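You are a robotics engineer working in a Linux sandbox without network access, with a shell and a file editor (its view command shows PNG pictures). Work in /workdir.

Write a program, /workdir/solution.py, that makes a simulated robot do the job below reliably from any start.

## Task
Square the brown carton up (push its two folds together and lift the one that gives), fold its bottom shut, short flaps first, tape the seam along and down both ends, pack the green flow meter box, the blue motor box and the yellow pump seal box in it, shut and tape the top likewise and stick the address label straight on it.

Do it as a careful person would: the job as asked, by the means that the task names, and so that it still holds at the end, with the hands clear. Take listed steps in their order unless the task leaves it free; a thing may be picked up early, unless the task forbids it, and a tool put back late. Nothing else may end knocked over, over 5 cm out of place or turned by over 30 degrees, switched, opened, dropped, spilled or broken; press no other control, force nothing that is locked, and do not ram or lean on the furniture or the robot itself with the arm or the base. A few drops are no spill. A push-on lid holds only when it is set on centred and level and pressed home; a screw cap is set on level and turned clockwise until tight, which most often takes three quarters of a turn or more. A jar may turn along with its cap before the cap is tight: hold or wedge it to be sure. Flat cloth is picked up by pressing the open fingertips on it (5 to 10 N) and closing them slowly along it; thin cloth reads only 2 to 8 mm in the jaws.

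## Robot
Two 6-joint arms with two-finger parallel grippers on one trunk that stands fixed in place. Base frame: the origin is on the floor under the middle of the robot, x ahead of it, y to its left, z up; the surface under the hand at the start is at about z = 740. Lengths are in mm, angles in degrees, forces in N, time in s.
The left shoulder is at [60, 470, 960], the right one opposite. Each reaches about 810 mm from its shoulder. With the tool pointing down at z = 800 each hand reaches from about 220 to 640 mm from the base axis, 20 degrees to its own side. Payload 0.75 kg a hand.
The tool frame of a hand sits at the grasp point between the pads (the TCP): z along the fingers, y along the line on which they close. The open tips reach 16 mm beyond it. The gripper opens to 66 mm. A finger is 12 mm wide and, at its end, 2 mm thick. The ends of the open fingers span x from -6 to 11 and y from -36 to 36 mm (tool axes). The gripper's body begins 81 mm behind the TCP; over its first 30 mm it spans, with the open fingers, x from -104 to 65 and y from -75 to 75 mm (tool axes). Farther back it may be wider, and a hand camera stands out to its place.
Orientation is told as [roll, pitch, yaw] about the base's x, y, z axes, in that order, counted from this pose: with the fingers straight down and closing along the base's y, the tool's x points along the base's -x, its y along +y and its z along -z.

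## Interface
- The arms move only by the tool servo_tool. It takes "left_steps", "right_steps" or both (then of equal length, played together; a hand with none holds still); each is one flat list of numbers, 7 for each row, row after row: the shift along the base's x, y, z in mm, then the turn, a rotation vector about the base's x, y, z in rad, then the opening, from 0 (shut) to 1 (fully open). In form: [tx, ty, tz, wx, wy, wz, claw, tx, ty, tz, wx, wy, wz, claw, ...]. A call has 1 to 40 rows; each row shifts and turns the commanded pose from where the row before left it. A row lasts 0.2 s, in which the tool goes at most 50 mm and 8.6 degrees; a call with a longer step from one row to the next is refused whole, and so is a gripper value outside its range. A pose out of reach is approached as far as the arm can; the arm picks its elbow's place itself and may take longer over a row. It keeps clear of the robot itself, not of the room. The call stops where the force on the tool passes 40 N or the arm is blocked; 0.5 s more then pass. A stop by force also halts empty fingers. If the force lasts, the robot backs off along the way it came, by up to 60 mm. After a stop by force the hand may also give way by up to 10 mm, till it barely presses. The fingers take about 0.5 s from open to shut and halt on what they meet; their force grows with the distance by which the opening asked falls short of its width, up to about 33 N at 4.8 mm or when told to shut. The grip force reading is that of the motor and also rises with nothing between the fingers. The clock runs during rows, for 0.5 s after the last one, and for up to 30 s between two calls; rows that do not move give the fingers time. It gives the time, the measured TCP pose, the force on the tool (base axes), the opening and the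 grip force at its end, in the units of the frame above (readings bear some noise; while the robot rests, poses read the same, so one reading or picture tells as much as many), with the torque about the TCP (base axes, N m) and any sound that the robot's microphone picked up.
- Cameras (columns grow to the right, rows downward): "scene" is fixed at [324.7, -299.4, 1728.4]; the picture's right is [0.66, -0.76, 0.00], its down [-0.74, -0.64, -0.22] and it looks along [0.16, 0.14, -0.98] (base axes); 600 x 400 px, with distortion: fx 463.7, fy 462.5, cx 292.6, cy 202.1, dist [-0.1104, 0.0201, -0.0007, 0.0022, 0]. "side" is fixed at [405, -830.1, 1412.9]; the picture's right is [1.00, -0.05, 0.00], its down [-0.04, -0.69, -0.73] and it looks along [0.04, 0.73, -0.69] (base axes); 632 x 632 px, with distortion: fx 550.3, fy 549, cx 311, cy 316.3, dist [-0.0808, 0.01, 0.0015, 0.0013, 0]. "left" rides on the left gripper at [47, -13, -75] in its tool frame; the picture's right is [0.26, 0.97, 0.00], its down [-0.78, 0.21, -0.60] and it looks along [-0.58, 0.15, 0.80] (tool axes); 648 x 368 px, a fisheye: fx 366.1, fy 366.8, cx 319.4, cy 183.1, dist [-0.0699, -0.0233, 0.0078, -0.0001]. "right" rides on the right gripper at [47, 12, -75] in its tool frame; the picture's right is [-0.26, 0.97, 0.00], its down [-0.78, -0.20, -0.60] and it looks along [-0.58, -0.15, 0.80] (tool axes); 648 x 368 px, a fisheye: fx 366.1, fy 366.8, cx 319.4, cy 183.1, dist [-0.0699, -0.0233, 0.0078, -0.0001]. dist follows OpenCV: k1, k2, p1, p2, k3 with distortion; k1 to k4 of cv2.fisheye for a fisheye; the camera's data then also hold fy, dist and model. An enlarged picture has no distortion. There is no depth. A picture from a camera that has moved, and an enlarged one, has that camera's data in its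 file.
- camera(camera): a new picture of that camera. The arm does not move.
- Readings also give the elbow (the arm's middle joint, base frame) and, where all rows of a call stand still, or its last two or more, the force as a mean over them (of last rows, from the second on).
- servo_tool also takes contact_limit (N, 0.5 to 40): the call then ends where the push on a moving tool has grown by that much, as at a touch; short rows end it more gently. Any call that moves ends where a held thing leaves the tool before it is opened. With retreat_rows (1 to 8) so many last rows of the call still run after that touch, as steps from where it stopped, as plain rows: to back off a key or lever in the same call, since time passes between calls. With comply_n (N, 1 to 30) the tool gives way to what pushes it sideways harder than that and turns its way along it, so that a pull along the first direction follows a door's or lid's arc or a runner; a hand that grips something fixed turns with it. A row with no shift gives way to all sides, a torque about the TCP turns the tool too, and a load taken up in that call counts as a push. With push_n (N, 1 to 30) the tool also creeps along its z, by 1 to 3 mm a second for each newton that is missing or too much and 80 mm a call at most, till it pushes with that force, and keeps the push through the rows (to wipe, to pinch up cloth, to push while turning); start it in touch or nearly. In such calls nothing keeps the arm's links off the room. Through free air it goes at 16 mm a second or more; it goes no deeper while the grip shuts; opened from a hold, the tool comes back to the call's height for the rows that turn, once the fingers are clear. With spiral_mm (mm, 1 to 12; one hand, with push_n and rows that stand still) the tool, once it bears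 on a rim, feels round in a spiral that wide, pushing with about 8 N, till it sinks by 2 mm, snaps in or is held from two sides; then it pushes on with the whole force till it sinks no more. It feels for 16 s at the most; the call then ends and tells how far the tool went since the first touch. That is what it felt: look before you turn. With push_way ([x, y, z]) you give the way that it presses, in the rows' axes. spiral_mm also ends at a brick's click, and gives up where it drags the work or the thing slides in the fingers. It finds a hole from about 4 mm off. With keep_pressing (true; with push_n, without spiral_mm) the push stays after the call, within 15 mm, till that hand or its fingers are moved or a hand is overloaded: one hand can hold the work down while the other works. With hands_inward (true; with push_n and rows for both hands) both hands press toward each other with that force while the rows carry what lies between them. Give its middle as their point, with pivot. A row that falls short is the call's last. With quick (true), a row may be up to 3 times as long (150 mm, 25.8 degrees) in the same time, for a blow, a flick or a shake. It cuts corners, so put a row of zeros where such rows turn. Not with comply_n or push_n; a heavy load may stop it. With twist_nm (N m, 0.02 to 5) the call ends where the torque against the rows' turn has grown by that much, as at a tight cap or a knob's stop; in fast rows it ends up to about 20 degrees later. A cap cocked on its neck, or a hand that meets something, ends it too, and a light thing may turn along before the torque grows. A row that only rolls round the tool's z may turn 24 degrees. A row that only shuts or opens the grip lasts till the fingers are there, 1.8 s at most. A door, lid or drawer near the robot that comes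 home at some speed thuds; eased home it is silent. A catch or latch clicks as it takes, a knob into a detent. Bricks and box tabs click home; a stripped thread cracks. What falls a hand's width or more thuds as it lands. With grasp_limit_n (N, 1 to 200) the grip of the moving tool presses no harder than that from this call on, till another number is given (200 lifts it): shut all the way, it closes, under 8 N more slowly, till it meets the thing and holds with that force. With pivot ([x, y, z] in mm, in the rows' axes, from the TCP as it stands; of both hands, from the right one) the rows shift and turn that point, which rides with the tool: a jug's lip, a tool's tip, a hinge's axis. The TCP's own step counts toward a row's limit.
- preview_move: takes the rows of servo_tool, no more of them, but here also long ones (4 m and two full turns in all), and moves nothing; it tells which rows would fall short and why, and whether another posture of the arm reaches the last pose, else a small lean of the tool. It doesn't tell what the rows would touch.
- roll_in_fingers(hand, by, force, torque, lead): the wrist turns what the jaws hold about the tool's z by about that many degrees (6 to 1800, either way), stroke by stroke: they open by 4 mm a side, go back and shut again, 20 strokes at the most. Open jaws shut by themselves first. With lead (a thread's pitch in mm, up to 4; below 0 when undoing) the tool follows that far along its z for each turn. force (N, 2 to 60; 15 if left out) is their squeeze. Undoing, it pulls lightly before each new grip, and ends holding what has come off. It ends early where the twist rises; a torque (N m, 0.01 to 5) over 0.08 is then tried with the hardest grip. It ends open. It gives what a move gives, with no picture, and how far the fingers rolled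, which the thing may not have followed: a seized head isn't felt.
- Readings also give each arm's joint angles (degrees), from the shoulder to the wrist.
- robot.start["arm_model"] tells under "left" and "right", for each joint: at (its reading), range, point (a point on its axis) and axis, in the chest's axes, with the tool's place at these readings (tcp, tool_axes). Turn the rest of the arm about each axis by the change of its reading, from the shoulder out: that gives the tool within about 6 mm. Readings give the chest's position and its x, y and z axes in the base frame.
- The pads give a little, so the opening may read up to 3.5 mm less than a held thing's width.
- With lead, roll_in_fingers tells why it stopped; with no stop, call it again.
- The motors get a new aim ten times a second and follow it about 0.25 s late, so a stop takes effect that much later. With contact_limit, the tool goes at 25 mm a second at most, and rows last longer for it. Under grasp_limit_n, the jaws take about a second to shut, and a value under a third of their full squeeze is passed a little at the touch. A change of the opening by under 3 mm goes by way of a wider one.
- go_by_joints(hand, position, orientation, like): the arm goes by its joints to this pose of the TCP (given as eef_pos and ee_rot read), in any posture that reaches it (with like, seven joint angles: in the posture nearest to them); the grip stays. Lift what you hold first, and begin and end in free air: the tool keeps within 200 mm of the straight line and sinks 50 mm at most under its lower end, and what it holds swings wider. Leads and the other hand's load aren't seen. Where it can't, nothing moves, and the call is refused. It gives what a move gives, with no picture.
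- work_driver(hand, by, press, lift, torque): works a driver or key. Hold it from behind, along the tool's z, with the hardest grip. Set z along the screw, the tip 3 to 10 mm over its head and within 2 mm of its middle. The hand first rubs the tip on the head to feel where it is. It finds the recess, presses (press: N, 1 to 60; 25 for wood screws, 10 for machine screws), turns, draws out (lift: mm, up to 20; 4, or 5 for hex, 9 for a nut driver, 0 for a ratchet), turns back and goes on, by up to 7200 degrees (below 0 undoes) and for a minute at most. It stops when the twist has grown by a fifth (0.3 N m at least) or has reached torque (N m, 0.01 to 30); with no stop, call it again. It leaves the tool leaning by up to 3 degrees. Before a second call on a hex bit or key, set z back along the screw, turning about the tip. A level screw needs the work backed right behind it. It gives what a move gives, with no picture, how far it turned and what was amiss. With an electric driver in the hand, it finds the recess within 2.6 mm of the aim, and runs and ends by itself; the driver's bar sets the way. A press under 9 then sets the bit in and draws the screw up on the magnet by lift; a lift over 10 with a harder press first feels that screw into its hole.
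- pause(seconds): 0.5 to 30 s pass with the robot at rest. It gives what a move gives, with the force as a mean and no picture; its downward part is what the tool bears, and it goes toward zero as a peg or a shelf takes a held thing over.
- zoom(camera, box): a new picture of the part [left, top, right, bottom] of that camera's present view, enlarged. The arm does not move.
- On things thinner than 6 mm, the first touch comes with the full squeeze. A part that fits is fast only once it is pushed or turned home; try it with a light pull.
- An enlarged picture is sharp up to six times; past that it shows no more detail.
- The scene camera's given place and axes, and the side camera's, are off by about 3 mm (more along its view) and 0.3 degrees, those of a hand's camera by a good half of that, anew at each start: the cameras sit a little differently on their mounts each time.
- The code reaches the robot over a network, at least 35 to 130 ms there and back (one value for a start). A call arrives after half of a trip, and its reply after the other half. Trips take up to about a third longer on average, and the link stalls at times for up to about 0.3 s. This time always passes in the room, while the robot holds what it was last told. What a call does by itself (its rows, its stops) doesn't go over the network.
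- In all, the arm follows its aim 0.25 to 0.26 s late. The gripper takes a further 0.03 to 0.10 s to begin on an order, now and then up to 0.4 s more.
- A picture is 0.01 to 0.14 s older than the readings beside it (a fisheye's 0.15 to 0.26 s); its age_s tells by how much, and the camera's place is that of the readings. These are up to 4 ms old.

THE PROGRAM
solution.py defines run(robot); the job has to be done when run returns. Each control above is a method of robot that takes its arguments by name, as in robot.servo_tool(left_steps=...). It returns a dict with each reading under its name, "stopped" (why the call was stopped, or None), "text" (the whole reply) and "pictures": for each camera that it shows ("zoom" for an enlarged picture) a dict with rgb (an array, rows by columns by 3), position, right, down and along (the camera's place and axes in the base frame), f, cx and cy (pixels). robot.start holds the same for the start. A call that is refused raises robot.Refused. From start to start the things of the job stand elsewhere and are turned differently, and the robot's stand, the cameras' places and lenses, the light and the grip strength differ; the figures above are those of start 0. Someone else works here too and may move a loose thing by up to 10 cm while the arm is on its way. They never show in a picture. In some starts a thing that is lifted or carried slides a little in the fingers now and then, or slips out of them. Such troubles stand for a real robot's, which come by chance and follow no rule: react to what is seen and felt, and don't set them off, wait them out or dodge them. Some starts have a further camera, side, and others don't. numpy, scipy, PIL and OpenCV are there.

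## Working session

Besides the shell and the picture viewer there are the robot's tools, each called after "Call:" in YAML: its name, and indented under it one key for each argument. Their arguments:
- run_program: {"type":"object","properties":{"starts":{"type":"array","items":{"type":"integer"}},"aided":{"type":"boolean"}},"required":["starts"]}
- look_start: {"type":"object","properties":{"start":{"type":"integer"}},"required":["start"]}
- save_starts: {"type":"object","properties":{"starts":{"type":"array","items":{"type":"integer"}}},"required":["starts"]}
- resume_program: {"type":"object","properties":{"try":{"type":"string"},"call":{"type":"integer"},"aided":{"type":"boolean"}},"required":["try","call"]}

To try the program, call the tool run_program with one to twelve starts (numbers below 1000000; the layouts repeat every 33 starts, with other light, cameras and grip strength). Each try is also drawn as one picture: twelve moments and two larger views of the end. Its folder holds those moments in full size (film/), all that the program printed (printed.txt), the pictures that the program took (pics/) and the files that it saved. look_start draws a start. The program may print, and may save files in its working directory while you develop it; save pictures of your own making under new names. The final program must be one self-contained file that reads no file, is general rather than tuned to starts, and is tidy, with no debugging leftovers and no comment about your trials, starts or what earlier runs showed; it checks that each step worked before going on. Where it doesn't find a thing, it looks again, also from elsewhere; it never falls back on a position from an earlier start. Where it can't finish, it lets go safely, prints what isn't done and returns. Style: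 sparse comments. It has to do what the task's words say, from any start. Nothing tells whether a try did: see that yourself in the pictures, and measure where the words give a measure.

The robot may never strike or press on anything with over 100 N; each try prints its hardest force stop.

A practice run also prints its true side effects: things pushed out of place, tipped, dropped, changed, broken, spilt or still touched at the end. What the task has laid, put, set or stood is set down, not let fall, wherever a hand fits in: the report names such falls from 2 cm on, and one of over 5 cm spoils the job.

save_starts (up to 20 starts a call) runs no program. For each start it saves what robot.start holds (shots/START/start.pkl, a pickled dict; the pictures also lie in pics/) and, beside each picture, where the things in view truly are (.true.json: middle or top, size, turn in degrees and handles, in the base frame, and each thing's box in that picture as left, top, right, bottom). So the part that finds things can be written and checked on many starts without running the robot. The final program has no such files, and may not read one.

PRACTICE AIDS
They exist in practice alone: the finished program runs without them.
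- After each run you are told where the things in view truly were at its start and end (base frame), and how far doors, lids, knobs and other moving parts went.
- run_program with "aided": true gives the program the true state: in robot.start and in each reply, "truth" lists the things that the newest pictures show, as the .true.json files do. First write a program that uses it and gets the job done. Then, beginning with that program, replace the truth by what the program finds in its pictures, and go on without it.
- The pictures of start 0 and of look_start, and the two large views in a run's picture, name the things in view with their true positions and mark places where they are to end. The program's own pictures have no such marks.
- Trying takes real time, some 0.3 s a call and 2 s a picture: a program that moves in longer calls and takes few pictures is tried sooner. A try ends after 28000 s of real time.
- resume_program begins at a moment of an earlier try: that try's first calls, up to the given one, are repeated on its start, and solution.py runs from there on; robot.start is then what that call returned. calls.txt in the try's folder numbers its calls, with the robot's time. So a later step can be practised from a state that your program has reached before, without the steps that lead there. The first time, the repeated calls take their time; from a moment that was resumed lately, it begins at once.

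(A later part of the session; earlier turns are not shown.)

Call:
run_program:
  starts: [0,1,2,7,11,23]
  aided: true

```text
start 0: the program ran to its end; ended at 1001 s after 428 calls; force stops 0; side effects: none; picture: runs/077_start0/film.png
truly, at the start (base frame, mm): brown carton middle [444.0, -203.0, 742.0], turned -72.0 degrees; green flow meter box middle [384.0, -13.0, 759.0], turned 19.0 degrees; brown carton inside top [402.0, -216.0, 823.0], turned -72.0 degrees; blue motor box middle [574.0, -26.0, 760.0], turned -4.0 degrees; yellow pump seal box middle [324.0, 103.0, 754.0], turned 104.0 degrees; address label middle [533.0, 118.0, 815.0], turned -97.0 degrees; label feeder middle [566.0, 113.0, 777.0], turned -97.0 degrees; brown carton left bottom flap middle [353.0, -205.0, 748.0], turned to 0.0 degrees (shut 90.0, open 0.0); brown carton front bottom flap middle [357.0, -230.0, 742.0], turned to 0.0 degrees (shut 90.0, open 0.0); brown carton left wall middle [437.0, -179.0, 748.0], turned to 2.0 degrees (shut 90.0, open 0.0); brown carton left top flap middle [520.0, -152.0, 748.0], turned to 0.0 degrees (shut 90.0, open 0.0); brown carton back bottom flap middle [406.0, -383.0, 751.0], turned to 0.0 degrees (shut 90.0, open 0.0); brown carton front top flap middle [531.0, -175.0, 742.0], turned to 0.0 degrees (shut 90.0, open 0.0); brown carton back wall middle [493.0, -355.0, 751.0], turned to 178.0 degrees (shut 90.0, open 0.0); brown carton right bottom flap middle [417.0, -405.0, 745.0], turned to -0.0 degrees (shut 90.0, open 0.0); brown carton right wall middle [500.0, -379.0, 745.0], turned to 2.0 degrees (shut 90.0, open 0.0)
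truly, at the end (base frame, mm): brown carton middle [450.0, -76.0, 871.0], turned 148.0 degrees; green flow meter box middle [427.0, 147.0, 759.0], turned 59.0 degrees; brown carton inside top [406.0, -145.0, 916.0], turned 148.0 degrees; blue motor box middle [311.0, 79.0, 760.0], turned -25.0 degrees; yellow pump seal box middle [323.0, 241.0, 754.0], turned -110.0 degrees; address label middle [533.0, 118.0, 815.0], turned -97.0 degrees; red tape gun middle [476.0, -626.0, 769.0], turned 37.0 degrees; torn diaphragm middle [370.0, 860.0, 748.0], turned -90.0 degrees; brown carton back wall middle [359.0, -212.0, 871.0], turned to 91.5 degrees (shut 90.0, open 0.0); brown carton back bottom flap middle [376.0, -186.0, 948.0], turned to 50.7 degrees (shut 90.0, open 0.0)
truly, parts that move: brown carton left bottom flap turns from 90 (shut) to 0 (open) degrees: 0 at the start, 0 to 140.6 on the way, 88.3 at the end; brown carton front bottom flap turns from 90 (shut) to 0 (open) degrees: 0 at the start, 0 to 90.3 on the way, 50.8 at the end; brown carton left wall turns from 90 (shut) to 0 (open) degrees: 2 at the start, 2 to 135 on the way, 88.5 at the end; brown carton left top flap turns from 90 (shut) to 0 (open) degrees: 0 at the start, 0 to 0.2 on the way, 0.2 at the end; brown carton back bottom flap turns from 90 (shut) to 0 (open) degrees: 0 at the start, -2.3 to 90.3 on the way, 50.7 at the end; brown carton front top flap turns from 90 (shut) to 0 (open) degrees: 0 at the start, -0.8 to 1.6 on the way, 0.5 at the end; brown carton back wall turns from 90 (shut) to 0 (open) degrees: 178 at the start, 45 to 178 on the way, 91.5 at the end; brown carton right bottom flap turns from 90 (shut) to 0 (open) degrees: -0 at the start, -0 to 140.1 on the way, 88.3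 at the end
489s the right hand does not get hold of the tape gun ['take_gun:1763']
616s the right hand does not get hold of the tape gun ['take_gun:1763']
744s the right hand does not get hold of the tape gun ['take_gun:1763']
872s the right hand does not get hold of the tape gun ['take_gun:1763']
1001s the right hand does not get hold of the tape gun ['take_gun:1763']
GAVE UP tape1

start 1: the program ran to its end; ended at 602 s after 394 calls; force stops 5, the hardest at 53 N; side effects: none; picture: runs/077_start1/film.png
truly, at the start (base frame, mm): brown carton middle [402.0, -171.0, 742.0], turned -79.0 degrees; green flow meter box middle [396.0, 104.0, 759.0], turned 21.0 degrees; brown carton inside top [358.0, -180.0, 823.0], turned -79.0 degrees; blue motor box middle [530.0, -28.0, 760.0], turned 134.0 degrees; yellow pump seal box middle [386.0, 12.0, 754.0], turned -7.0 degrees; address label middle [553.0, 104.0, 815.0], turned -104.0 degrees; brown carton back bottom flap middle [343.0, -346.0, 751.0], turned to 0.0 degrees (shut 90.0, open 0.0); brown carton back wall middle [432.0, -328.0, 751.0], turned to 178.0 degrees (shut 90.0, open 0.0); brown carton front bottom flap middle [312.0, -189.0, 742.0], turned to 0.0 degrees (shut 90.0, open 0.0); brown carton left bottom flap middle [311.0, -163.0, 748.0], turned to 0.0 degrees (shut 90.0, open 0.0); brown carton left wall middle [397.0, -147.0, 748.0], turned to 2.0 degrees (shut 90.0, open 0.0); brown carton back top flap middle [522.0, -311.0, 751.0], turned to 0.0 degrees (shut 90.0, open 0.0); brown carton front top flap middle [491.0, -154.0, 742.0], turned to 0.0 degrees (shut 90.0, open 0.0); brown carton left top flap middle [483.0, -130.0, 748.0], turned to 0.0 degrees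 (shut 90.0, open 0.0); label feeder middle [585.0, 96.0, 777.0], turned -104.0 degrees; red tape gun middle [415.0, -589.0, 769.0], turned 13.0 degrees
truly, at the end (base frame, mm): brown carton middle [520.0, 1.0, 871.0], turned 109.0 degrees; green flow meter box middle [305.0, 153.0, 759.0], turned 47.0 degrees; brown carton inside top [442.0, -25.0, 916.0], turned 109.0 degrees; blue motor box middle [486.0, 209.0, 760.0], turned 58.0 degrees; yellow pump seal box middle [454.0, 153.0, 754.0], turned 62.0 degrees; address label middle [553.0, 104.0, 815.0], turned -104.0 degrees; red tape gun middle [424.0, -586.0, 769.0], turned 13.0 degrees
truly, parts that move: brown carton back bottom flap turns from 90 (shut) to 0 (open) degrees: 0 at the start, -2.4 to 90.3 on the way, 53.3 at the end; brown carton back wall turns from 90 (shut) to 0 (open) degrees: 178 at the start, 45 to 178 on the way, 92.3 at the end; brown carton front bottom flap turns from 90 (shut) to 0 (open) degrees: 0 at the start, -2.1 to 90.3 on the way, 53.3 at the end; brown carton left bottom flap turns from 90 (shut) to 0 (open) degrees: 0 at the start, 0 to 141 on the way, 88.8 at the end; brown carton left wall turns from 90 (shut) to 0 (open) degrees: 2 at the start, 2 to 135 on the way, 87.7 at the end; brown carton back top flap turns from 90 (shut) to 0 (open) degrees: 0 at the start, -0.2 to 3.2 on the way, 2.1 at the end; brown carton front top flap turns from 90 (shut) to 0 (open) degrees: 0 at the start, -1.4 to 2 on the way, 0.1 at the end; brown carton left top flap turns from 90 (shut) to 0 (open) degrees: 0 at the start, 0 to 0 on the way, 0 at the end
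457s the tape does not come off the gun ['lay_strip:64', 'lay_strip:1834']
506s the carton has moved ['lay_strip:64', 'lay_strip:1812']
571s the arm stopped in row 3 (left hand): the force on the tool passed its limit at 40 N (the  ['lay_strip:64', 'lay_strip:1823']
599s the left hand cannot reach [598.  31. 899.] ['shut:1618', 'settle:1559']
599s the left hand cannot reach [597.  32. 899.] ['shut:1618', 'settle:1559']
GAVE UP tape1

start 2: the program ran to its end; ended at 491 s after 315 calls; force stops 0; side effects: none; picture: runs/077_start2/film.png
truly, at the start (base frame, mm): brown carton middle [437.0, -243.0, 742.0], turned -11.0 degrees; green flow meter box middle [439.0, 201.0, 759.0], turned -140.0 degrees; brown carton inside top [429.0, -287.0, 823.0], turned -11.0 degrees; blue motor box middle [463.0, -39.0, 760.0], turned 143.0 degrees; yellow pump seal box middle [316.0, -53.0, 754.0], turned -109.0 degrees; address label middle [568.0, 113.0, 815.0], turned -72.0 degrees; brown carton left wall middle [413.0, -239.0, 748.0], turned to 2.0 degrees (shut 90.0, open 0.0); brown carton left bottom flap middle [396.0, -324.0, 748.0], turned to 0.0 degrees (shut 90.0, open 0.0); brown carton front bottom flap middle [420.0, -333.0, 742.0], turned to 0.0 degrees (shut 90.0, open 0.0); brown carton left top flap middle [430.0, -153.0, 748.0], turned to 0.0 degrees (shut 90.0, open 0.0); brown carton front top flap middle [455.0, -154.0, 742.0], turned to 0.0 degrees (shut 90.0, open 0.0); label feeder middle [599.0, 123.0, 777.0], turned -72.0 degrees; brown carton back wall middle [594.0, -274.0, 751.0], turned to 178.0 degrees (shut 90.0, open 0.0); brown carton back bottom flap middle [576.0, -364.0, 751.0], turned to 0.0 degrees (shut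 90.0, open 0.0); brown carton back top flap middle [612.0, -185.0, 751.0], turned to 0.0 degrees (shut 90.0, open 0.0)
truly, at the end (base frame, mm): brown carton middle [443.0, -61.0, 871.0], turned 149.0 degrees; green flow meter box middle [439.0, 201.0, 759.0], turned -140.0 degrees; brown carton inside top [401.0, -131.0, 916.0], turned 149.0 degrees; blue motor box middle [533.0, 256.0, 760.0], turned 147.0 degrees; yellow pump seal box middle [314.0, 239.0, 754.0], turned -110.0 degrees; address label middle [568.0, 113.0, 815.0], turned -72.0 degrees; red tape gun middle [436.0, -568.0, 769.0], turned 20.0 degrees; brown carton back wall middle [356.0, -199.0, 871.0], turned to 91.4 degrees (shut 90.0, open 0.0); brown carton back bottom flap middle [372.0, -172.0, 948.0], turned to 50.8 degrees (shut 90.0, open 0.0)
truly, parts that move: brown carton left wall turns from 90 (shut) to 0 (open) degrees: 2 at the start, 2 to 135 on the way, 88.6 at the end; brown carton left bottom flap turns from 90 (shut) to 0 (open) degrees: 0 at the start, 0 to 140.9 on the way, 88.2 at the end; brown carton front bottom flap turns from 90 (shut) to 0 (open) degrees: 0 at the start, 0 to 90.3 on the way, 51.1 at the end; brown carton left top flap turns from 90 (shut) to 0 (open) degrees: 0 at the start, 0 to 0.4 on the way, 0.2 at the end; brown carton front top flap turns from 90 (shut) to 0 (open) degrees: 0 at the start, -1 to 2.4 on the way, -0 at the end; brown carton back wall turns from 90 (shut) to 0 (open) degrees: 178 at the start, 45 to 178 on the way, 91.4 at the end; brown carton back bottom flap turns from 90 (shut) to 0 (open) degrees: 0 at the start, -2.6 to 90.3 on the way, 50.8 at the end; brown carton back top flap turns from 90 (shut) to 0 (open) degrees: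 0 at the start, -1.1 to 2.6 on the way, 1.5 at the end
368s cannot find the tape gun ['take_gun:1737', 'find_gun:1712']
399s cannot find the tape gun ['take_gun:1737', 'find_gun:1712']
430s cannot find the tape gun ['take_gun:1737', 'find_gun:1712']
460s cannot find the tape gun ['take_gun:1737', 'find_gun:1712']
489s cannot find the tape gun ['take_gun:1737', 'find_gun:1712']
GAVE UP tape1

start 7: the program ran to its end; ended at 436 s after 300 calls; force stops 0; side effects: none; picture: runs/077_start7/film.png
truly, at the start (base frame, mm): brown carton middle [436.0, -91.0, 742.0], turned -94.0 degrees; green flow meter box middle [415.0, 381.0, 759.0], turned -19.0 degrees; brown carton inside top [391.0, -88.0, 823.0], turned -94.0 degrees; blue motor box middle [327.0, 108.0, 760.0], turned 116.0 degrees; yellow pump seal box middle [454.0, 123.0, 754.0], turned 158.0 degrees; address label middle [560.0, 267.0, 815.0], turned -70.0 degrees; brown carton left bottom flap middle [351.0, -59.0, 748.0], turned to 0.0 degrees (shut 90.0, open 0.0); brown carton front bottom flap middle [345.0, -84.0, 742.0], turned to 0.0 degrees (shut 90.0, open 0.0); label feeder middle [591.0, 279.0, 777.0], turned -70.0 degrees; brown carton left wall middle [438.0, -66.0, 748.0], turned to 2.0 degrees (shut 90.0, open 0.0); brown carton back bottom flap middle [333.0, -243.0, 751.0], turned to 0.0 degrees (shut 90.0, open 0.0); brown carton back wall middle [424.0, -250.0, 751.0], turned to 178.0 degrees (shut 90.0, open 0.0); brown carton left top flap middle [525.0, -73.0, 748.0], turned to 0.0 degrees (shut 90.0, open 0.0); brown carton front top flap middle [527.0, -98.0, 742.0], turned to 0.0 degrees (shut 90.0, open 0.0); brown carton back top flap middle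 [515.0, -257.0, 751.0], turned to 0.0 degrees (shut 90.0, open 0.0)
truly, at the end (base frame, mm): brown carton middle [494.0, -15.0, 871.0], turned 102.0 degrees; green flow meter box middle [415.0, 381.0, 759.0], turned -19.0 degrees; brown carton inside top [414.0, -33.0, 916.0], turned 102.0 degrees; blue motor box middle [382.0, 227.0, 760.0], turned -115.0 degrees; yellow pump seal box middle [495.0, 125.0, 754.0], turned -124.0 degrees; address label middle [560.0, 267.0, 815.0], turned -70.0 degrees; red tape gun middle [465.0, -438.0, 769.0], turned -5.0 degrees
truly, parts that move: brown carton left bottom flap turns from 90 (shut) to 0 (open) degrees: 0 at the start, 0 to 140.4 on the way, 88.2 at the end; brown carton front bottom flap turns from 90 (shut) to 0 (open) degrees: 0 at the start, -1.5 to 90.3 on the way, 53.3 at the end; brown carton left wall turns from 90 (shut) to 0 (open) degrees: 2 at the start, 2 to 135 on the way, 88.8 at the end; brown carton back bottom flap turns from 90 (shut) to 0 (open) degrees: 0 at the start, -3.1 to 90.3 on the way, 50.6 at the end; brown carton back wall turns from 90 (shut) to 0 (open) degrees: 178 at the start, 45 to 178 on the way, 91.2 at the end; brown carton left top flap turns from 90 (shut) to 0 (open) degrees: 0 at the start, 0 to 0 on the way, -0 at the end; brown carton front top flap turns from 90 (shut) to 0 (open) degrees: 0 at the start, -0.6 to 1.7 on the way, 0.4 at the end; brown carton back top flap turns from 90 (shut) to 0 (open) degrees: 0 at the start, -1 to 3.1 on the way, 2 at the end
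404s the tape does not come off the gun ['lay_strip:64', 'lay_strip:1834']
434s the left hand cannot reach [570.   6. 899.] ['shut:1618', 'settle:1559']
434s the left hand cannot reach [570.   6. 899.] ['shut:1618', 'settle:1559']
434s the left hand cannot reach [570.   6. 899.] ['shut:1618', 'settle:1559']
434s the left hand cannot reach [570.   6. 899.] ['shut:1618', 'settle:1559']
GAVE UP tape1

start 11: the program ran to its end; ended at 239 s after 196 calls; force stops 0; side effects: none; picture: runs/077_start11/film.png
truly, at the start (base frame, mm): brown carton middle [390.0, -139.0, 742.0], turned -92.0 degrees; green flow meter box middle [351.0, 129.0, 759.0], turned -3.0 degrees; brown carton inside top [346.0, -138.0, 823.0], turned -92.0 degrees; blue motor box middle [428.0, 18.0, 760.0], turned 27.0 degrees; yellow pump seal box middle [437.0, 229.0, 754.0], turned 64.0 degrees; address label middle [561.0, 178.0, 815.0], turned -115.0 degrees; brown carton left bottom flap middle [304.0, -112.0, 748.0], turned to 0.0 degrees (shut 90.0, open 0.0); brown carton front bottom flap middle [299.0, -137.0, 742.0], turned to 0.0 degrees (shut 90.0, open 0.0); brown carton left wall middle [391.0, -114.0, 748.0], turned to 2.0 degrees (shut 90.0, open 0.0); brown carton back bottom flap middle [295.0, -296.0, 751.0], turned to 0.0 degrees (shut 90.0, open 0.0); brown carton back wall middle [386.0, -299.0, 751.0], turned to 178.0 degrees (shut 90.0, open 0.0); brown carton left top flap middle [478.0, -116.0, 748.0], turned to 0.0 degrees (shut 90.0, open 0.0); brown carton front top flap middle [482.0, -142.0, 742.0], turned to 0.0 degrees (shut 90.0, open 0.0); label feeder middle [591.0, 165.0, 777.0], turned -115.0 degrees; brown carton back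 top flap middle [477.0, -301.0, 751.0], turned to 0.0 degrees (shut 90.0, open 0.0)
truly, at the end (base frame, mm): brown carton middle [390.0, -139.0, 742.0], turned -92.0 degrees; green flow meter box middle [351.0, 129.0, 759.0], turned -3.0 degrees; brown carton inside top [346.0, -138.0, 823.0], turned -92.0 degrees; blue motor box middle [428.0, 18.0, 760.0], turned 27.0 degrees; yellow pump seal box middle [437.0, 229.0, 754.0], turned 64.0 degrees; address label middle [561.0, 178.0, 815.0], turned -115.0 degrees; red tape gun middle [465.0, -555.0, 769.0], turned -8.0 degrees; brown carton right bottom flap middle [298.0, -322.0, 745.0], turned to -0.0 degrees (shut 90.0, open 0.0); brown carton right wall middle [385.0, -324.0, 745.0], turned to 2.0 degrees (shut 90.0, open 0.0); brown carton back bottom flap middle [295.0, -296.0, 751.0], turned to 0.0 degrees (shut 90.0, open 0.0); brown carton back wall middle [386.0, -299.0, 751.0], turned to 178.0 degrees (shut 90.0, open 0.0); brown carton right top flap middle [473.0, -326.0, 745.0], turned to -0.0 degrees (shut 90.0, open 0.0); torn diaphragm middle [370.0, 910.0, 748.0], turned -90.0 degrees; brown carton back top flap middle [477.0, -301.0, 751.0], turned to 0.0 degrees (shut 90.0, open 0.0)
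truly, parts that move: brown carton left bottom flap turns from 90 (shut) to 0 (open) degrees: 0 at the start, 0 to 0 on the way, 0 at the end; brown carton front bottom flap turns from 90 (shut) to 0 (open) degrees: 0 at the start, 0 to 0 on the way, 0 at the end; brown carton left wall turns from 90 (shut) to 0 (open) degrees: 2 at the start, 2 to 2 on the way, 2 at the end; brown carton back bottom flap turns from 90 (shut) to 0 (open) degrees: 0 at the start, 0 to 0 on the way, 0 at the end; brown carton back wall turns from 90 (shut) to 0 (open) degrees: 178 at the start, 178 to 178 on the way, 178 at the end; brown carton left top flap turns from 90 (shut) to 0 (open) degrees: 0 at the start, 0 to 0 on the way, 0 at the end; brown carton front top flap turns from 90 (shut) to 0 (open) degrees: 0 at the start, 0 to 0 on the way, 0 at the end; brown carton back top flap turns from 90 (shut) to 0 (open) degrees: 0 at the start, 0 to 0 on the way, 0 at the end
50s something has moved []
98s something has moved []
144s something has moved []
191s something has moved []
238s something has moved []
GAVE UP survey

start 23: the program ran to its end; ended at 512 s after 320 calls; force stops 0; side effects: none; picture: runs/077_start23/film.png
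truly, at the start (base frame, mm): brown carton middle [393.0, -111.0, 742.0], turned -83.0 degrees; green flow meter box middle [318.0, 151.0, 759.0], turned -5.0 degrees; brown carton inside top [349.0, -116.0, 823.0], turned -83.0 degrees; blue motor box middle [423.0, 85.0, 760.0], turned -162.0 degrees; yellow pump seal box middle [320.0, 236.0, 754.0], turned 99.0 degrees; address label middle [525.0, 134.0, 815.0], turned -110.0 degrees; brown carton left bottom flap middle [303.0, -96.0, 748.0], turned to 0.0 degrees (shut 90.0, open 0.0); brown carton left wall middle [390.0, -86.0, 748.0], turned to 2.0 degrees (shut 90.0, open 0.0); brown carton front bottom flap middle [303.0, -121.0, 742.0], turned to 0.0 degrees (shut 90.0, open 0.0); brown carton left top flap middle [477.0, -75.0, 748.0], turned to 0.0 degrees (shut 90.0, open 0.0); brown carton front top flap middle [484.0, -100.0, 742.0], turned to 0.0 degrees (shut 90.0, open 0.0); brown carton back bottom flap middle [322.0, -280.0, 751.0], turned to 0.0 degrees (shut 90.0, open 0.0); brown carton back wall middle [413.0, -269.0, 751.0], turned to 178.0 degrees (shut 90.0, open 0.0); brown carton back top flap middle [503.0, -258.0, 751.0], turned to 0.0 degrees (shut 90.0, open 0.0); label feeder middle [556.0, 123.0, 777.0], turned -110.0 degrees
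truly, at the end (base frame, mm): brown carton middle [480.0, 1.0, 871.0], turned 106.0 degrees; green flow meter box middle [318.0, 151.0, 759.0], turned -5.0 degrees; brown carton inside top [402.0, -21.0, 916.0], turned 106.0 degrees; blue motor box middle [447.0, 184.0, 760.0], turned 149.0 degrees; yellow pump seal box middle [320.0, 236.0, 754.0], turned 99.0 degrees; address label middle [525.0, 134.0, 815.0], turned -110.0 degrees; red tape gun middle [476.0, -527.0, 769.0], turned 12.0 degrees; torn diaphragm middle [370.0, 910.0, 748.0], turned -90.0 degrees
truly, parts that move: brown carton left bottom flap turns from 90 (shut) to 0 (open) degrees: 0 at the start, 0 to 141 on the way, 88 at the end; brown carton left wall turns from 90 (shut) to 0 (open) degrees: 2 at the start, 2 to 135 on the way, 89.1 at the end; brown carton front bottom flap turns from 90 (shut) to 0 (open) degrees: 0 at the start, 0 to 90.3 on the way, 53.3 at the end; brown carton left top flap turns from 90 (shut) to 0 (open) degrees: 0 at the start, 0 to 0 on the way, 0 at the end; brown carton front top flap turns from 90 (shut) to 0 (open) degrees: 0 at the start, -2.1 to 1.4 on the way, -1.2 at the end; brown carton back bottom flap turns from 90 (shut) to 0 (open) degrees: 0 at the start, -2.5 to 90.3 on the way, 51.6 at the end; brown carton back wall turns from 90 (shut) to 0 (open) degrees: 178 at the start, 45 to 178 on the way, 90.9 at the end; brown carton back top flap turns from 90 (shut) to 0 (open) degrees: 0 at the start, -0.1 to 3.6 on the way, 1.5 at the end
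388s the tape does not come off the gun ['lay_strip:64', 'lay_strip:1834']
436s the left hand cannot reach [490.  15. 859.] ['shut:1618', 'settle:1561']
454s the left hand cannot reach [504.  19. 859.] ['shut:1618', 'settle:1560']
478s the left hand cannot reach [490.  16. 859.] ['shut:1618', 'settle:1561']
501s the left hand cannot reach [490.  16. 859.] ['shut:1618', 'settle:1561']
GAVE UP tape1
```

```bash
cd /workdir; grep -h MARK runs/077_start*/log.txt | tr '\n' ';'; echo; W=210 ./rl 077 7 | awk '/MARK shut1/{f=1} f' | head -75
```

```text
MARK survey 47 t 58;MARK square 172 t 241;MARK stand 188 t 267;MARK shut1 248 t 361;MARK survey 48 t 60;MARK square 183 t 252;MARK stand 199 t 278;MARK shut1 259 t 370;MARK survey 47 t 56;MARK square 156 t 224;MARK stand 172 t 250;MARK shut1 230 t 342;MARK survey 47 t 55;MARK square 125 t 174;MARK stand 141 t 201;MARK shut1 199 t 297;MARK survey 48 t 65;MARK square 138 t 200;MARK stand 154 t 227;MARK shut1 212 t 320;
MARK shut1 212 t 320
  fit finder False 0.91 2457 403 -129 -32 -0 57 82 55 82 0.0s | c 399 -128 871 y149 t90 bb=51
#217 329s take_gun:1744 R 425 -451 854 e -1 -1 -4 r0 w66 f4 | c 399 -128 871 y149 t90 bb=51 fb=51 lb=88 lw=89 rb=88 
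#220 332s take_gun:1750 R 425 -451 814 e 0 1 1 r0 w66 f7 | c 399 -128 871 y149 t90 bb=51 fb=51 lb=88 lw=89 rb=88 
#221 333s take_gun:1751 R 425 -451 804 e -1 -1 1 r0 w66 f6 | c 399 -128 871 y149 t90 bb=51 fb=51 lb=88 lw=89 rb=88 
#222 334s take_gun:1752 R 425 -451 764 e 1 -2 2 r1 w66 f8 | c 399 -128 871 y149 t90 bb=51 lb=88 lw=89 rb=88 
#223 336s take_gun:1753 R 425 -451 764 e 2 0 2 r0 w22 f8 | c 399 -128 871 y149 t90 bb=51 lb=88 lw=89 rb=88 
#224 338s take_gun:1757 R 425 -451 854 e 2 -0 5 r1 w22 f11 | c 399 -128 871 y149 t90 bb=51 fb=51 lb=88 lw=89 rb=88 
#225 343s lay_strip:1810 R 531 -202 1140 e -1 5 -5 r1 w22 f18 | c 399 -128 871 y149 t90 bb=51 fb=51 lb=88 rb=88 G 151 9 25 12 -2 est 150 6 25 12 -1 
#226 349s approach:1545 L 365 -87 1017 e -1 -1 -0 r0 w66 f15 | c 399 -128 871 y149 t90 bb=51 fb=51 lb=88 rb=88 G 151 9 26 12 -2 est 150 7 25 12 -1 
  fit approach False 0.94 1372 401 -128 -31 1 55 79 54 83 0.0s | c 399 -128 871 y149 t90 bb=51 fb=51 lb=88 rb=88 G 151 9 26 12 -2 est 150 7 25 12 -1
#230 350s lay_strip:1814 L 357 -100 997 e 4 1 4 r1 w66 f4 | R 525 -199 1137 e -0 -0 -2 r0 w22 f8 | c 399 -128 871 y149 t90 bb=51 fb=51 lb=88 rb=88 G 150 1 25 13 -1 est 149 -2 18 13 0 
#231 351s lay_strip:1814 L 357 -100 997 e -1 1 -1 r0 w66 f4 | c 399 -128 871 y149 t90 bb=51 fb=51 lb=88 rb=88 G 150 1 26 13 -1 est 151 -1 18 13 0 
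#232 353s lay_strip:1815 L 357 -100 942 e -3 1 0 r1 w50 f19 F 0 0 -11 | c 398 -127 871 y149 t90 G 151 1 27 13 -1 est 151 -0 19 13 0 
#234 355s lay_strip:1817 R 515 -192 1062 e -0 -1 3 r0 w22 f16 | c 398 -127 871 y149 t90 G 142 2 -50 13 -1 est 140 -1 -52 13 -0 
#235 355s lay_strip:1817 R 515 -192 1062 e -2 1 2 r1 w22 f3 | c 398 -127 871 y149 t90 G 135 5 -52 12 -2 est 136 1 -53 13 -0 
#236 357s roll:1800 R 500 -183 1062 e -6 3 -1 r6 w23 f20 F -4 3 0 | c 398 -127 871 y149 t90 G 120 4 -56 15 -2 est 98 1 -57 9 -1 
#237 357s roll:1800 R 500 -183 1067 e -7 2 -1 r6 w23 f14 F -5 3 0 | c 398 -128 871 y149 t90 G 121 3 -51 15 -2 est 96 -0 -51 8 -0  heard: rip
#238 359s roll:1800 R 500 -183 1091 e -6 3 -4 r6 w23 f14 F -5 3 0 | c 398 -128 871 y149 t90 G 121 3 -30 15 -2 est 96 0 -30 8 -0 
#239 359s roll:1800 R 500 -183 1096 e -7 3 -4 r7 w24 f14 F -6 4 0 | c 398 -128 871 y149 t90 G 120 3 -24 15 -2 est 94 1 -25 7 -0 
#240 360s roll:1800 R 500 -183 1101 e -7 4 -3 r9 w25 f14 F -7 4 0 | c 398 -128 872 y149 t90 bt=3 G 122 5 -20 15 -2 est 89 3 -19 6 -1  heard: rip
#241 361s roll:1800 R 500 -183 1110 e -9 4 -4 r9 w25 f14 F -7 4 0 | c 397 -128 872 y149 t90 bt=3 G 121 5 -12 15 -2 est 87 2 -11 6 -1 
#242 363s lay_strip:1819 R 487 -175 1129 e -1 -5 -12 r3 w22 f17 F -1 1 -6 | c 398 -128 871 y149 t90 bt=2 G 121 -12 -1 16 1 est 105 -12 -0 12 2 
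#243 364s roll:1800 R 473 -167 1129 e 5 -15 -14 r3 w23 f17 F -1 1 -8 | c 398 -128 871 y149 t90 bt=2 G 121 -16 -2 18 1 est 104 -17 -2 14 2 
#244 365s roll:1800 R 469 -164 1129 e 5 -16 -18 r4 w23 f17 F -1 1 -10 | c 398 -128 871 y149 t90 bt=2 G 122 -23 -5 20 3 est 98 -22 -6 13 3 
#245 366s roll:1800 R 464 -161 1129 e 8 -20 -22 r5 w23 f17 F -1 1 -12 | c 398 -128 871 y149 t90 bt=2 G 121 -28 -9 20 4 est 97 -27 -9 13 4 
#246 366s roll:1800 R 460 -158 1129 e 10 -25 -28 r6 w23 f21 F -1 1 -13 | c 398 -128 871 y149 t90 bt=2 G 122 -35 -15 21 4 est 95 -33 -16 13 5 
#247 368s roll:1800 R 438 -145 1128 e 14 -28 -29 r6 w26 f21 F -1 1 -13 | c 392 -131 871 y147 t90 bt=3 G 121 -26 -12 25 5 est 78 -32 -16 14 5 
#248 369s roll:1800 R 430 -140 1128 e 14 -27 -27 r6 w27 f21 F -1 1 -13 | c 389 -132 871 y145 t90 bt=3 G 120 -19 -8 27 5 est 69 -31 -14 15 5 
#249 373s lay_strip:1821 L 436 -75 955 e 2 1 6 r1 w20 f17 | c 420 -34 871 y102 t90 bb=53 fb=74 lb=89 rb=89 G 132 -49 -21 13 7 est 22 -22 -16 11 4  heard: snap
#250 374s lay_strip:1823 L 436 -75 940 e 3 2 0 r1 w20 f22 F 0 0 -11 | c 416 -35 871 y103 t90 bb=54 G 129 -47 -21 13 7 est 22 -23 -16 11 4 
#251 375s roll:1800 R 399 -121 1126 e -2 -7 -19 r5 w22 f13 F -1 1 -7 | c 416 -35 871 y103 t90 bb=53 G 131 -54 -11 19 8 est 16 -17 -8 17 3 
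#252 376s roll:1800 R 392 -116 1126 e -5 -6 -20 r5 w22 f13 F -2 1 -9 | c 416 -35 871 y103 t90 bb=53 G 129 -66 -11 21 10 est 7 -18 -10 17 3 
#253 377s roll:1800 R 386 -112 1125 e -6 -7 -23 r6 w22 f14 F -2 1 -10 | c 416 -35 871 y103 t90 bb=53 G 128 -77 -12 22 12 est -1 -21 -13 17 3 
#254 378s roll:1800 R 379 -108 1125 e -11 -5 -25 r8 w22 f5 F -2 1 -12 | c 416 -35 871 y103 t90 bb=53 G 124 -96 -12 24 15 est -16 -23 -16 17 4 
#255 379s roll:1800 R 348 -89 1121 e -18 2 -26 r9 w22 f3 F -2 1 -12 | c 416 -35 871 y103 t90 bb=53 G 95 -123 -15 25 14 est -55 -19 -19 19 3 
#256 381s roll:1800 R 316 -70 1117 e -19 2 -27 r9 w22 f5 F -2 1 -12 | c 416 -35 871 y103 t90 bb=53 G 76 -142 -20 28 13 est -82 -19 -22 22 2 
#257 383s roll:1800 R 285 -51 1112 e -21 1 -28 r10 w22 f15 F -2 1 -12 | c 416 -35 871 y103 t90 bb=53 G 59 -162 -22 30 13 est -108 -20 -26 26 2 
#258 384s roll:1800 R 255 -32 1106 e -22 -0 -29 r10 w22 f14 F -2 1 -12 | c 416 -35 871 y103 t90 bb=53 G 41 -181 -26 33 12 est -132 -21 -29 29 1 
#259 385s roll:1800 R 244 -25 1104 e -23 0 -29 r11 w22 f14 F -2 1 -12 | c 416 -35 871 y103 t90 bb=53 G 34 -187 -27 34 11 est -144 -21 -30 31 1 
#260 389s lay_strip:1825 R 183 12 1048 e -2 -4 1 r0 w22 f2 F 0 0 -1 | c 416 -35 871 y103 t90 bb=53 G 36 -164 -12 52 6 est -127 -5 -15 54 -0 
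#261 390s roll:1800 R 188 10 1043 e 21 -14 3 r6 w22 f7 F 5 -3 -1 | c 416 -35 871 y103 t90 bb=53 G 70 -138 2 59 7 est -85 -11 -3 60 2 
#262 391s roll:1800 R 188 10 1038 e 24 -16 5 r7 w22 f2 F 6 -4 -1 | c 416 -35 871 y103 t90 bb=53 G 73 -135 2 60 7 est -79 -12 -3 61 3 
#263 392s roll:1800 R 188 10 1033 e 29 -18 5 r8 w22 f1 F 7 -4 -1 | c 416 -35 871 y103 t90 bb=53 G 80 -132 -0 61 7 est -72 -13 -5 62 3 
#264 393s roll:1800 R 188 10 1028 e 33 -20 5 r9 w22 f2 F 8 -5 -2 | c 416 -35 871 y103 t90 bb=53 G 84 -129 -3 62 8 est -66 -15 -9 62 4 
#265 394s roll:1800 R 188 10 1007 e 34 -21 4 r9 w22 f3 F 8 -5 -2 | c 416 -35 871 y103 t90 bb=53 G 86 -126 -23 63 8 est -65 -15 -30 63 4 
#266 396s lay_strip:1830 R 189 9 1050 e -0 -3 1 r1 w22 f10 | c 416 -35 871 y103 t90 bb=53 G 25 -171 -27 45 8 est -140 -2 -29 46 0 
#267 397s lay_strip:1830 R 172 20 1062 e -0 -4 4 r1 w22 f16 | c 416 -35 871 y103 t90 bb=53 G 12 -186 -13 45 7 est -160 -3 -14 46 -0 
#268 398s lay_strip:1830 R 155 30 1074 e -0 -4 3 r1 w22 f16 | c 416 -35 871 y103 t90 bb=53 G -1 -198 -0 45 7 est -180 -4 -3 46 0 
#269 399s lay_strip:1830 R 138 41 1086 e -1 -5 4 r1 w22 f18 | c 416 -35 871 y103 t90 bb=53 G -18 -215 10 44 7 est -201 -4 9 46 -0 
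#270 400s lay_strip:1830 R 120 51 1098 e 0 -4 3 r1 w22 f19 | c 416 -35 871 y103 t90 bb=53 G -31 -226 22 44 7 est -220 -3 20 46 -0 
#271 402s lay_strip:1830 R 103 62 1103 e -0 -4 5 r1 w22 f21 | c 416 -35 871 y103 t90 bb=53 G -45 -242 29 44 7 est -240 -3 27 46 -0 
#272 403s lay_strip:1830 R 86 72 1103 e -1 -5 5 r1 w22 f22 | c 416 -35 871 y103 t90 bb=53 G -57 -256 31 45 7 est -261 -4 27 46 0 
#273 404s lay_strip:1830 R 69 83 1103 e -0 -4 5 r1 w22 f24 | c 416 -35 871 y103 t90 bb=53 G -73 -272 29 44 8 est -280 -3 27 46 -0 
TROUBLE Trouble('the tape does not come off the gun') tape:1850 lay_strip:64 lay_strip:1834
#276 406s recover:1993 L 441 -52 1055 e -1 1 -6 r1 w20 f22 | c 414 -31 871 y102 t90 bb=51 fb=53 lb=88 rb=88 G -63 -271 30 44 7 est -281 -3 28 46 -0 
#277 411s recover:1996 L 318 590 1044 e -5 -2 0 r0 w20 f7 | c 414 -31 871 y102 t90 bb=51 fb=53 lb=88 rb=88 G -64 -272 30 44 7 est -281 -3 28 46 -0 
#279 421s put_gun:1780 R 418 -451 824 e 0 -6 0 r1 w22 f5 | c 414 -31 871 y102 t90 bb=51 lb=88 lw=89 
#280 422s put_gun:1781 R 418 -451 789 e -0 3 1 r1 w22 f5 | c 414 -31 871 y102 t90 bb=51 lb=88 lw=89 
#281 423s put_gun:1782 R 418 -451 764 e -8 -1 -6 r2 w22 f16 F 0 0 -5 | c 414 -31 871 y102 t90 lb=88 lw=89 
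#282 425s release:1098 R 418 -451 764 e -8 -1 -6 r2 w66 f2 F 0 0 -5 | c 414 -31 871 y102 t90 lb=88 lw=89 
#283 427s put_gun:1785 R 418 -451 854 e -2 -3 0 r1 w66 f8 | c 414 -31 871 y102 t90 bb=51 fb=53 lb=88 lw=89 
#284 434s recover:2000 R 318 -590 1044 e -2 3 0 r0 w66 f5 | C 494 -15 871 y102 
  fit finder False 0.92 2650 417 -33 -78 1 58 82 54 83 0.6s | C 494 -15 871 y102
TROUBLE Trouble('the left hand cannot reach [570.   6. 899.]') tape:1847 shut:1618 settle:1559 approach:1545
  fit finder False 0.91 2607 417 -33 -78 1 58 82 53 81 0.1s | C 494 -15 871 y102
TROUBLE Trouble('the left hand cannot reach [570.   6. 899.]') tape:1847 shut:1618 settle:1559 approach:1545
  fit finder False 0.90 2568 417 -33 -78 1 58 81 54 81 0.1s | C 494 -15 871 y102
TROUBLE Trouble('the left hand cannot reach [570.   6. 899.]') tape:1847 shut:1618 settle:1559 approach:1545
  fit finder False 0.91 2620 417 -33 -78 1 58 81 54 80 0.0s | C 494 -15 871 y102
TROUBLE Trouble('the left hand cannot reach [570.   6. 899.]') tape:1847 shut:1618 settle:1559 approach:1545
GAVE UP tape1
```

```bash
cd /workdir && for s in 3 5; do W=230 ./rl 073 $s | awk '/MARK shut1/{f=1} f' | grep -v "^ " | sed -n '8,42p' | sed 's/| c \([0-9]*\) \([-0-9]*\) 871 y\([0-9]*\) t90/c\1,\2,\3/; s/bb=[0-9]*//; s/fb=[0-9]*//; s/[lr]b=[0-9]*//g; s/  */ /g'; echo; done
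```

```text
#215 323s take_gun:1620 R 412 -596 854 e 1 -1 1 r0 w22 f11 c401,-121,148 lw=90 
#217 333s tape:1660 R 526 -199 1140 e -0 4 -1 r0 w22 f17 c401,-121,148 G 151 9 37 13 -2 est 153 4 29 13 -0 
#220 338s tape:1663 L 352 -96 1017 e -1 1 -1 r0 w66 f15 c401,-121,148 G 149 8 37 13 -2 est 152 3 29 13 -0 
#225 340s tape:1665 L 352 -96 997 e 1 1 0 r1 w66 f6 | R 522 -201 1118 e -0 -1 -1 r0 w22 f16 c401,-121,148 G 153 -5 15 14 -0 est 151 -1 14 13 0 
#226 342s tape:1666 L 352 -96 942 e -3 -1 1 r1 w50 f19 F 0 0 -11 c399,-122,148 G 152 -4 15 13 -0 est 151 -1 14 13 -0 
#231 343s tape:1668 R 512 -195 1051 e -1 -2 0 r0 w22 f14 c399,-122,148 G 141 -6 -51 13 0 est 138 -3 -52 13 0 
#232 344s tape:1671 R 496 -185 1051 e -0 0 -1 r3 w22 f18 F -3 2 0 c399,-122,148 bt=2 G 122 -0 -53 13 -1 est 112 1 -53 10 -0 heard: rip
#233 346s tape:1671 R 496 -185 1083 e -2 1 -2 r4 w22 f13 F -3 2 0 c399,-122,148 bt=2 G 121 -3 -22 14 -0 est 110 1 -22 10 -0 heard: rip
#234 347s tape:1671 R 496 -185 1103 e -2 3 -1 r4 w22 f9 F -3 2 0 c399,-122,148 bt=2 G 121 0 -1 14 -1 est 109 3 -1 10 -1 heard: rip
#235 348s tape:1671 R 490 -181 1112 e -5 5 -2 r3 w22 f9 F -3 2 -2 c399,-122,148 bt=2 G 113 -1 6 15 -0 est 101 3 6 11 -1 
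#236 349s tape:1671 R 481 -175 1115 e -2 1 -7 r2 w22 f16 F -2 1 -4 c399,-122,148 bt=2 G 113 -5 5 17 0 est 101 -2 5 13 0 
#237 351s tape:1671 R 457 -160 1115 e -7 4 -1 r2 w22 f13 F -2 1 -4 c399,-122,148 bt=2 G 72 -3 10 15 -0 est 66 2 11 13 -1 heard: rip
#238 352s tape:1671 R 427 -142 1115 e -4 1 -1 r1 w22 f12 F -1 1 -5 c399,-122,148 bt=2 G 42 -7 10 15 1 est 39 -2 11 14 -0 heard: rip
#239 356s tape:1672 L 432 -72 955 e -4 -4 2 r0 w20 f20 c400,-122,148 G 43 -6 10 16 0 est 39 -2 11 14 -0 
#240 357s tape:1674 L 432 -72 940 e 4 2 3 r1 w20 f22 F 0 0 -11 c400,-121,148 G 43 -7 10 16 0 est 39 -2 11 14 -0 
#241 360s tape:1678 R 360 -100 1109 e -8 3 1 r3 w22 f9 F -2 1 -4 c400,-120,148 G -11 -8 10 25 -0 est -15 0 11 24 -1 heard: rip, rip
#242 363s tape:1678 R 298 -61 1101 e -6 4 1 r3 w22 f6 F -2 1 -4 c400,-120,148 G -59 -5 11 33 -1 est -63 2 10 32 -1 heard: rip, rip
#243 365s tape:1678 R 246 -29 1093 e -13 5 -5 r3 w22 f10 F -2 1 -4 c400,-120,148 G -116 -11 3 37 -0 est -117 -2 3 37 -1 heard: rip
#244 366s tape:1678 R 226 -16 1090 e -11 3 -6 r3 w22 f13 F -2 1 -3 c400,-120,148 G -132 -12 1 39 -0 est -131 -3 1 39 -1 
#245 368s tape:1678 R 204 -2 1078 e -10 2 -1 r2 w22 f14 F -2 1 -1 c400,-120,148 G -140 -10 1 44 -0 est -142 -2 2 45 -1 
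#246 370s tape:1678 R 189 7 1054 e -5 -1 -2 r0 w22 f4 F -1 1 -1 c400,-120,148 G -138 -11 -11 50 -0 est -140 -3 -12 50 -0 
#247 371s tape:1678 R 188 7 1038 e -0 -2 1 r1 w22 f2 F 0 0 -1 c400,-120,148 G -129 -10 -19 53 0 est -130 -2 -20 53 -0 
#248 372s tape:1678 R 198 1 1036 e -1 -1 -0 r2 w22 f17 F 3 -2 -1 c400,-120,148 G -121 -9 -26 51 1 est -116 -2 -20 54 1 heard: rip
#249 373s tape:1678 R 198 1 1022 e 0 -2 2 r3 w22 f5 F 3 -2 -1 c400,-120,148 G -121 -9 -39 50 1 est -113 -3 -31 54 1 
#250 374s tape:1678 R 198 1 1006 e 1 -3 4 r3 w22 f5 F 3 -2 -1 c400,-120,148 G -120 -10 -54 50 1 est -113 -3 -45 54 1 
#251 375s tape:1681 R 192 5 1034 e -1 -0 2 r2 w22 f11 c400,-120,148 G -152 -7 -43 42 -0 est -142 -0 -35 47 0 
#252 376s tape:1681 R 175 16 1040 e -0 -2 4 r1 w22 f14 c400,-120,148 G -172 -7 -35 41 -0 est -162 -1 -27 46 -0 
#253 378s tape:1681 R 158 26 1047 e -0 -2 4 r1 w22 f15 c400,-120,148 G -192 -5 -27 42 -1 est -182 -1 -20 46 -0 
#254 379s tape:1681 R 141 37 1054 e 0 -1 5 r2 w22 f16 c400,-120,148 G -211 -5 -19 42 -1 est -201 0 -12 46 -0 heard: snap
#255 381s tape:1686 L 485 13 1000 e 5 4 -2 r1 w20 f6 c400,-120,148 G -211 -5 -19 42 -1 est -201 1 -12 46 -0 
#256 383s tape:1687 R 223 -14 1184 e 1 -2 1 r1 w22 f8 c400,-120,148 G -156 -8 87 27 -0 est -144 -0 93 31 -0 
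#257 388s tape:1689 L 318 590 1044 e -4 -2 -0 r0 w20 f8 c400,-120,148 G -157 -5 89 27 -1 est -146 0 94 31 -1 
#259 400s return_gun:1641 R 419 -593 838 e -3 1 -0 r1 w22 f1 c400,-120,148 lw=90 
#263 402s return_gun:1644 R 407 -595 789 e 3 -0 1 r1 w22 f6 c400,-120,148 lw=90 
#264 402s return_gun:1644 R 407 -595 789 e -2 1 0 r0 w22 f13 c400,-120,148 lw=90 

#221 351s take_gun:1620 R 362 -640 854 e 0 -0 1 r1 w22 f11 c402,-128,148 
#222 359s tape:1660 R 528 -203 1140 e -1 1 -1 r0 w22 f18 c402,-128,148 G 153 -12 31 12 3 est 154 1 29 13 -0 
#225 365s tape:1663 L 355 -99 1017 e -2 0 1 r0 w66 f15 c402,-128,148 G 153 -10 32 12 3 est 154 1 30 13 -0 
#230 366s tape:1665 L 355 -99 997 e -1 -0 0 r0 w66 f4 | R 522 -198 1124 e 1 -1 -1 r0 w22 f15 c402,-128,148 G 149 -2 14 12 0 est 151 -0 14 13 -0 
#231 368s tape:1666 L 355 -99 942 e 2 4 0 r1 w49 f20 F 0 0 -11 c402,-125,148 G 152 -3 14 13 -0 est 150 0 13 13 -0 
#236 370s tape:1668 R 511 -192 1058 e -1 -0 -1 r0 w22 f15 c402,-126,148 G 137 -3 -52 13 -0 est 137 0 -53 13 -0 
#237 371s tape:1671 R 496 -182 1058 e 1 -3 1 r4 w22 f19 F -3 2 0 c402,-126,148 G 122 -1 -51 13 -2 est 114 -0 -52 10 -1 heard: rip
#238 373s tape:1671 R 496 -182 1090 e -0 -1 -0 r4 w22 f13 F -3 2 0 c402,-126,148 G 120 2 -20 13 -2 est 110 0 -21 10 -0 heard: rip
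#239 374s tape:1671 R 496 -182 1110 e -6 6 6 r5 w22 f8 F -3 2 0 c402,-126,148 G 112 7 6 13 -3 est 101 5 6 9 -1 heard: rip
#240 375s tape:1671 R 490 -178 1118 e -7 7 1 r4 w22 f8 F -3 2 -2 c402,-126,148 G 107 6 11 14 -3 est 96 5 10 10 -1 
#241 376s tape:1671 R 481 -172 1121 e -7 7 -1 r3 w22 f14 F -2 1 -4 c402,-126,148 G 98 5 10 15 -2 est 89 3 10 12 -0 
#242 378s tape:1671 R 457 -157 1121 e -7 5 -1 r3 w22 f13 F -2 1 -4 c402,-126,148 G 72 3 11 15 -2 est 63 0 10 12 -0 
#243 379s tape:1671 R 427 -138 1121 e -4 1 -1 r2 w22 f12 F -1 1 -5 c402,-126,148 G 46 -0 11 17 -2 est 36 -2 10 14 0 
#244 383s tape:1672 L 434 -75 955 e 1 -1 1 r0 w20 f19 c402,-125,148 G 44 -1 11 16 -2 est 35 -2 10 14 0 heard: snap, rip
#245 385s tape:1674 L 434 -75 940 e 1 2 2 r1 w20 f22 F 0 0 -11 c402,-125,148 G 45 -0 11 16 -2 est 35 -3 10 14 0 
#246 388s tape:1678 R 359 -96 1115 e -8 4 0 r4 w22 f9 F -2 1 -4 c402,-125,148 G -13 1 10 25 -2 est -20 1 9 23 -1 heard: rip, rip
#247 390s tape:1678 R 297 -57 1106 e -8 5 0 r3 w22 f10 F -2 1 -4 c402,-124,148 G -58 1 12 34 -2 est -68 1 8 31 -1 heard: rip, rip
#248 393s tape:1678 R 244 -24 1097 e -12 5 -2 r4 w22 f9 F -2 1 -4 c402,-124,148 G -111 2 6 38 -3 est -118 0 4 36 -1 heard: rip
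#249 394s tape:1678 R 225 -11 1093 e -11 3 -6 r4 w22 f13 F -2 1 -3 c402,-124,148 G -127 -0 2 40 -2 est -133 -3 1 39 -1 
#250 396s tape:1678 R 202 3 1080 e -9 3 0 r2 w22 f14 F -2 1 -1 c402,-124,148 G -138 1 3 45 -2 est -142 0 3 44 -1 
#251 398s tape:1678 R 187 12 1056 e -4 0 1 r1 w22 f3 F -1 1 -1 c402,-124,148 G -138 -1 -10 50 -1 est -142 -1 -10 49 -0 
#252 399s tape:1678 R 186 13 1040 e -0 -1 2 r1 w22 f2 F 0 0 -1 c402,-124,148 G -127 -0 -17 53 -1 est -131 -1 -19 52 -0 
#253 400s tape:1678 R 196 7 1038 e -5 0 2 r2 w22 f18 F 3 -2 -1 c402,-124,148 G -120 2 -21 53 -1 est -121 -1 -18 54 1 heard: rip
#254 401s tape:1678 R 196 7 1024 e -3 -1 4 r3 w22 f8 F 3 -2 -1 c402,-124,148 G -121 1 -36 51 -0 est -117 -1 -29 54 1 
#255 402s tape:1678 R 196 7 1008 e -2 -1 4 r3 w22 f6 F 3 -2 -1 c402,-124,148 G -121 -1 -52 51 -0 est -117 -1 -45 54 1 heard: rip
#256 404s tape:1681 R 190 11 1036 e 0 0 3 r2 w22 f10 c402,-124,148 G -148 3 -39 43 -2 est -142 2 -34 46 -0 
#257 405s tape:1681 R 173 21 1043 e 0 -0 5 r1 w22 f14 c402,-124,148 G -166 3 -31 44 -2 est -162 1 -26 46 -0 
#258 406s tape:1681 R 156 32 1050 e 1 -1 4 r1 w22 f14 c402,-124,148 G -187 3 -26 43 -2 est -181 1 -20 46 -0 
#259 407s tape:1681 R 139 43 1056 e 1 -1 5 r1 w22 f16 c402,-124,148 G -206 3 -17 44 -2 est -201 1 -12 46 -0 heard: snap
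#260 409s tape:1686 L 487 9 1000 e 6 5 -4 r1 w20 f5 c402,-124,148 G -207 3 -18 43 -2 est -202 1 -12 46 -0 
#261 412s tape:1687 R 222 -9 1188 e 2 0 4 r1 w22 f9 c402,-124,148 G -151 4 92 29 -2 est -146 2 95 31 -0 
#262 416s tape:1689 L 318 590 1044 e -4 -3 3 r0 w20 f8 c402,-124,148 G -152 6 93 28 -3 est -146 3 96 31 -0 
#264 429s return_gun:1641 R 362 -643 833 e -2 -2 0 r1 w22 f2 | C 445 -55 871 y148 
#268 431s return_gun:1644 R 358 -639 789 e -0 2 1 r0 w22 f1 | C 445 -55 871 y148 
#269 432s return_gun:1645 R 358 -639 764 e -2 -1 -1 r1 w22 f22 F 0 0 -5 | C 445 -55 871 y148 
```

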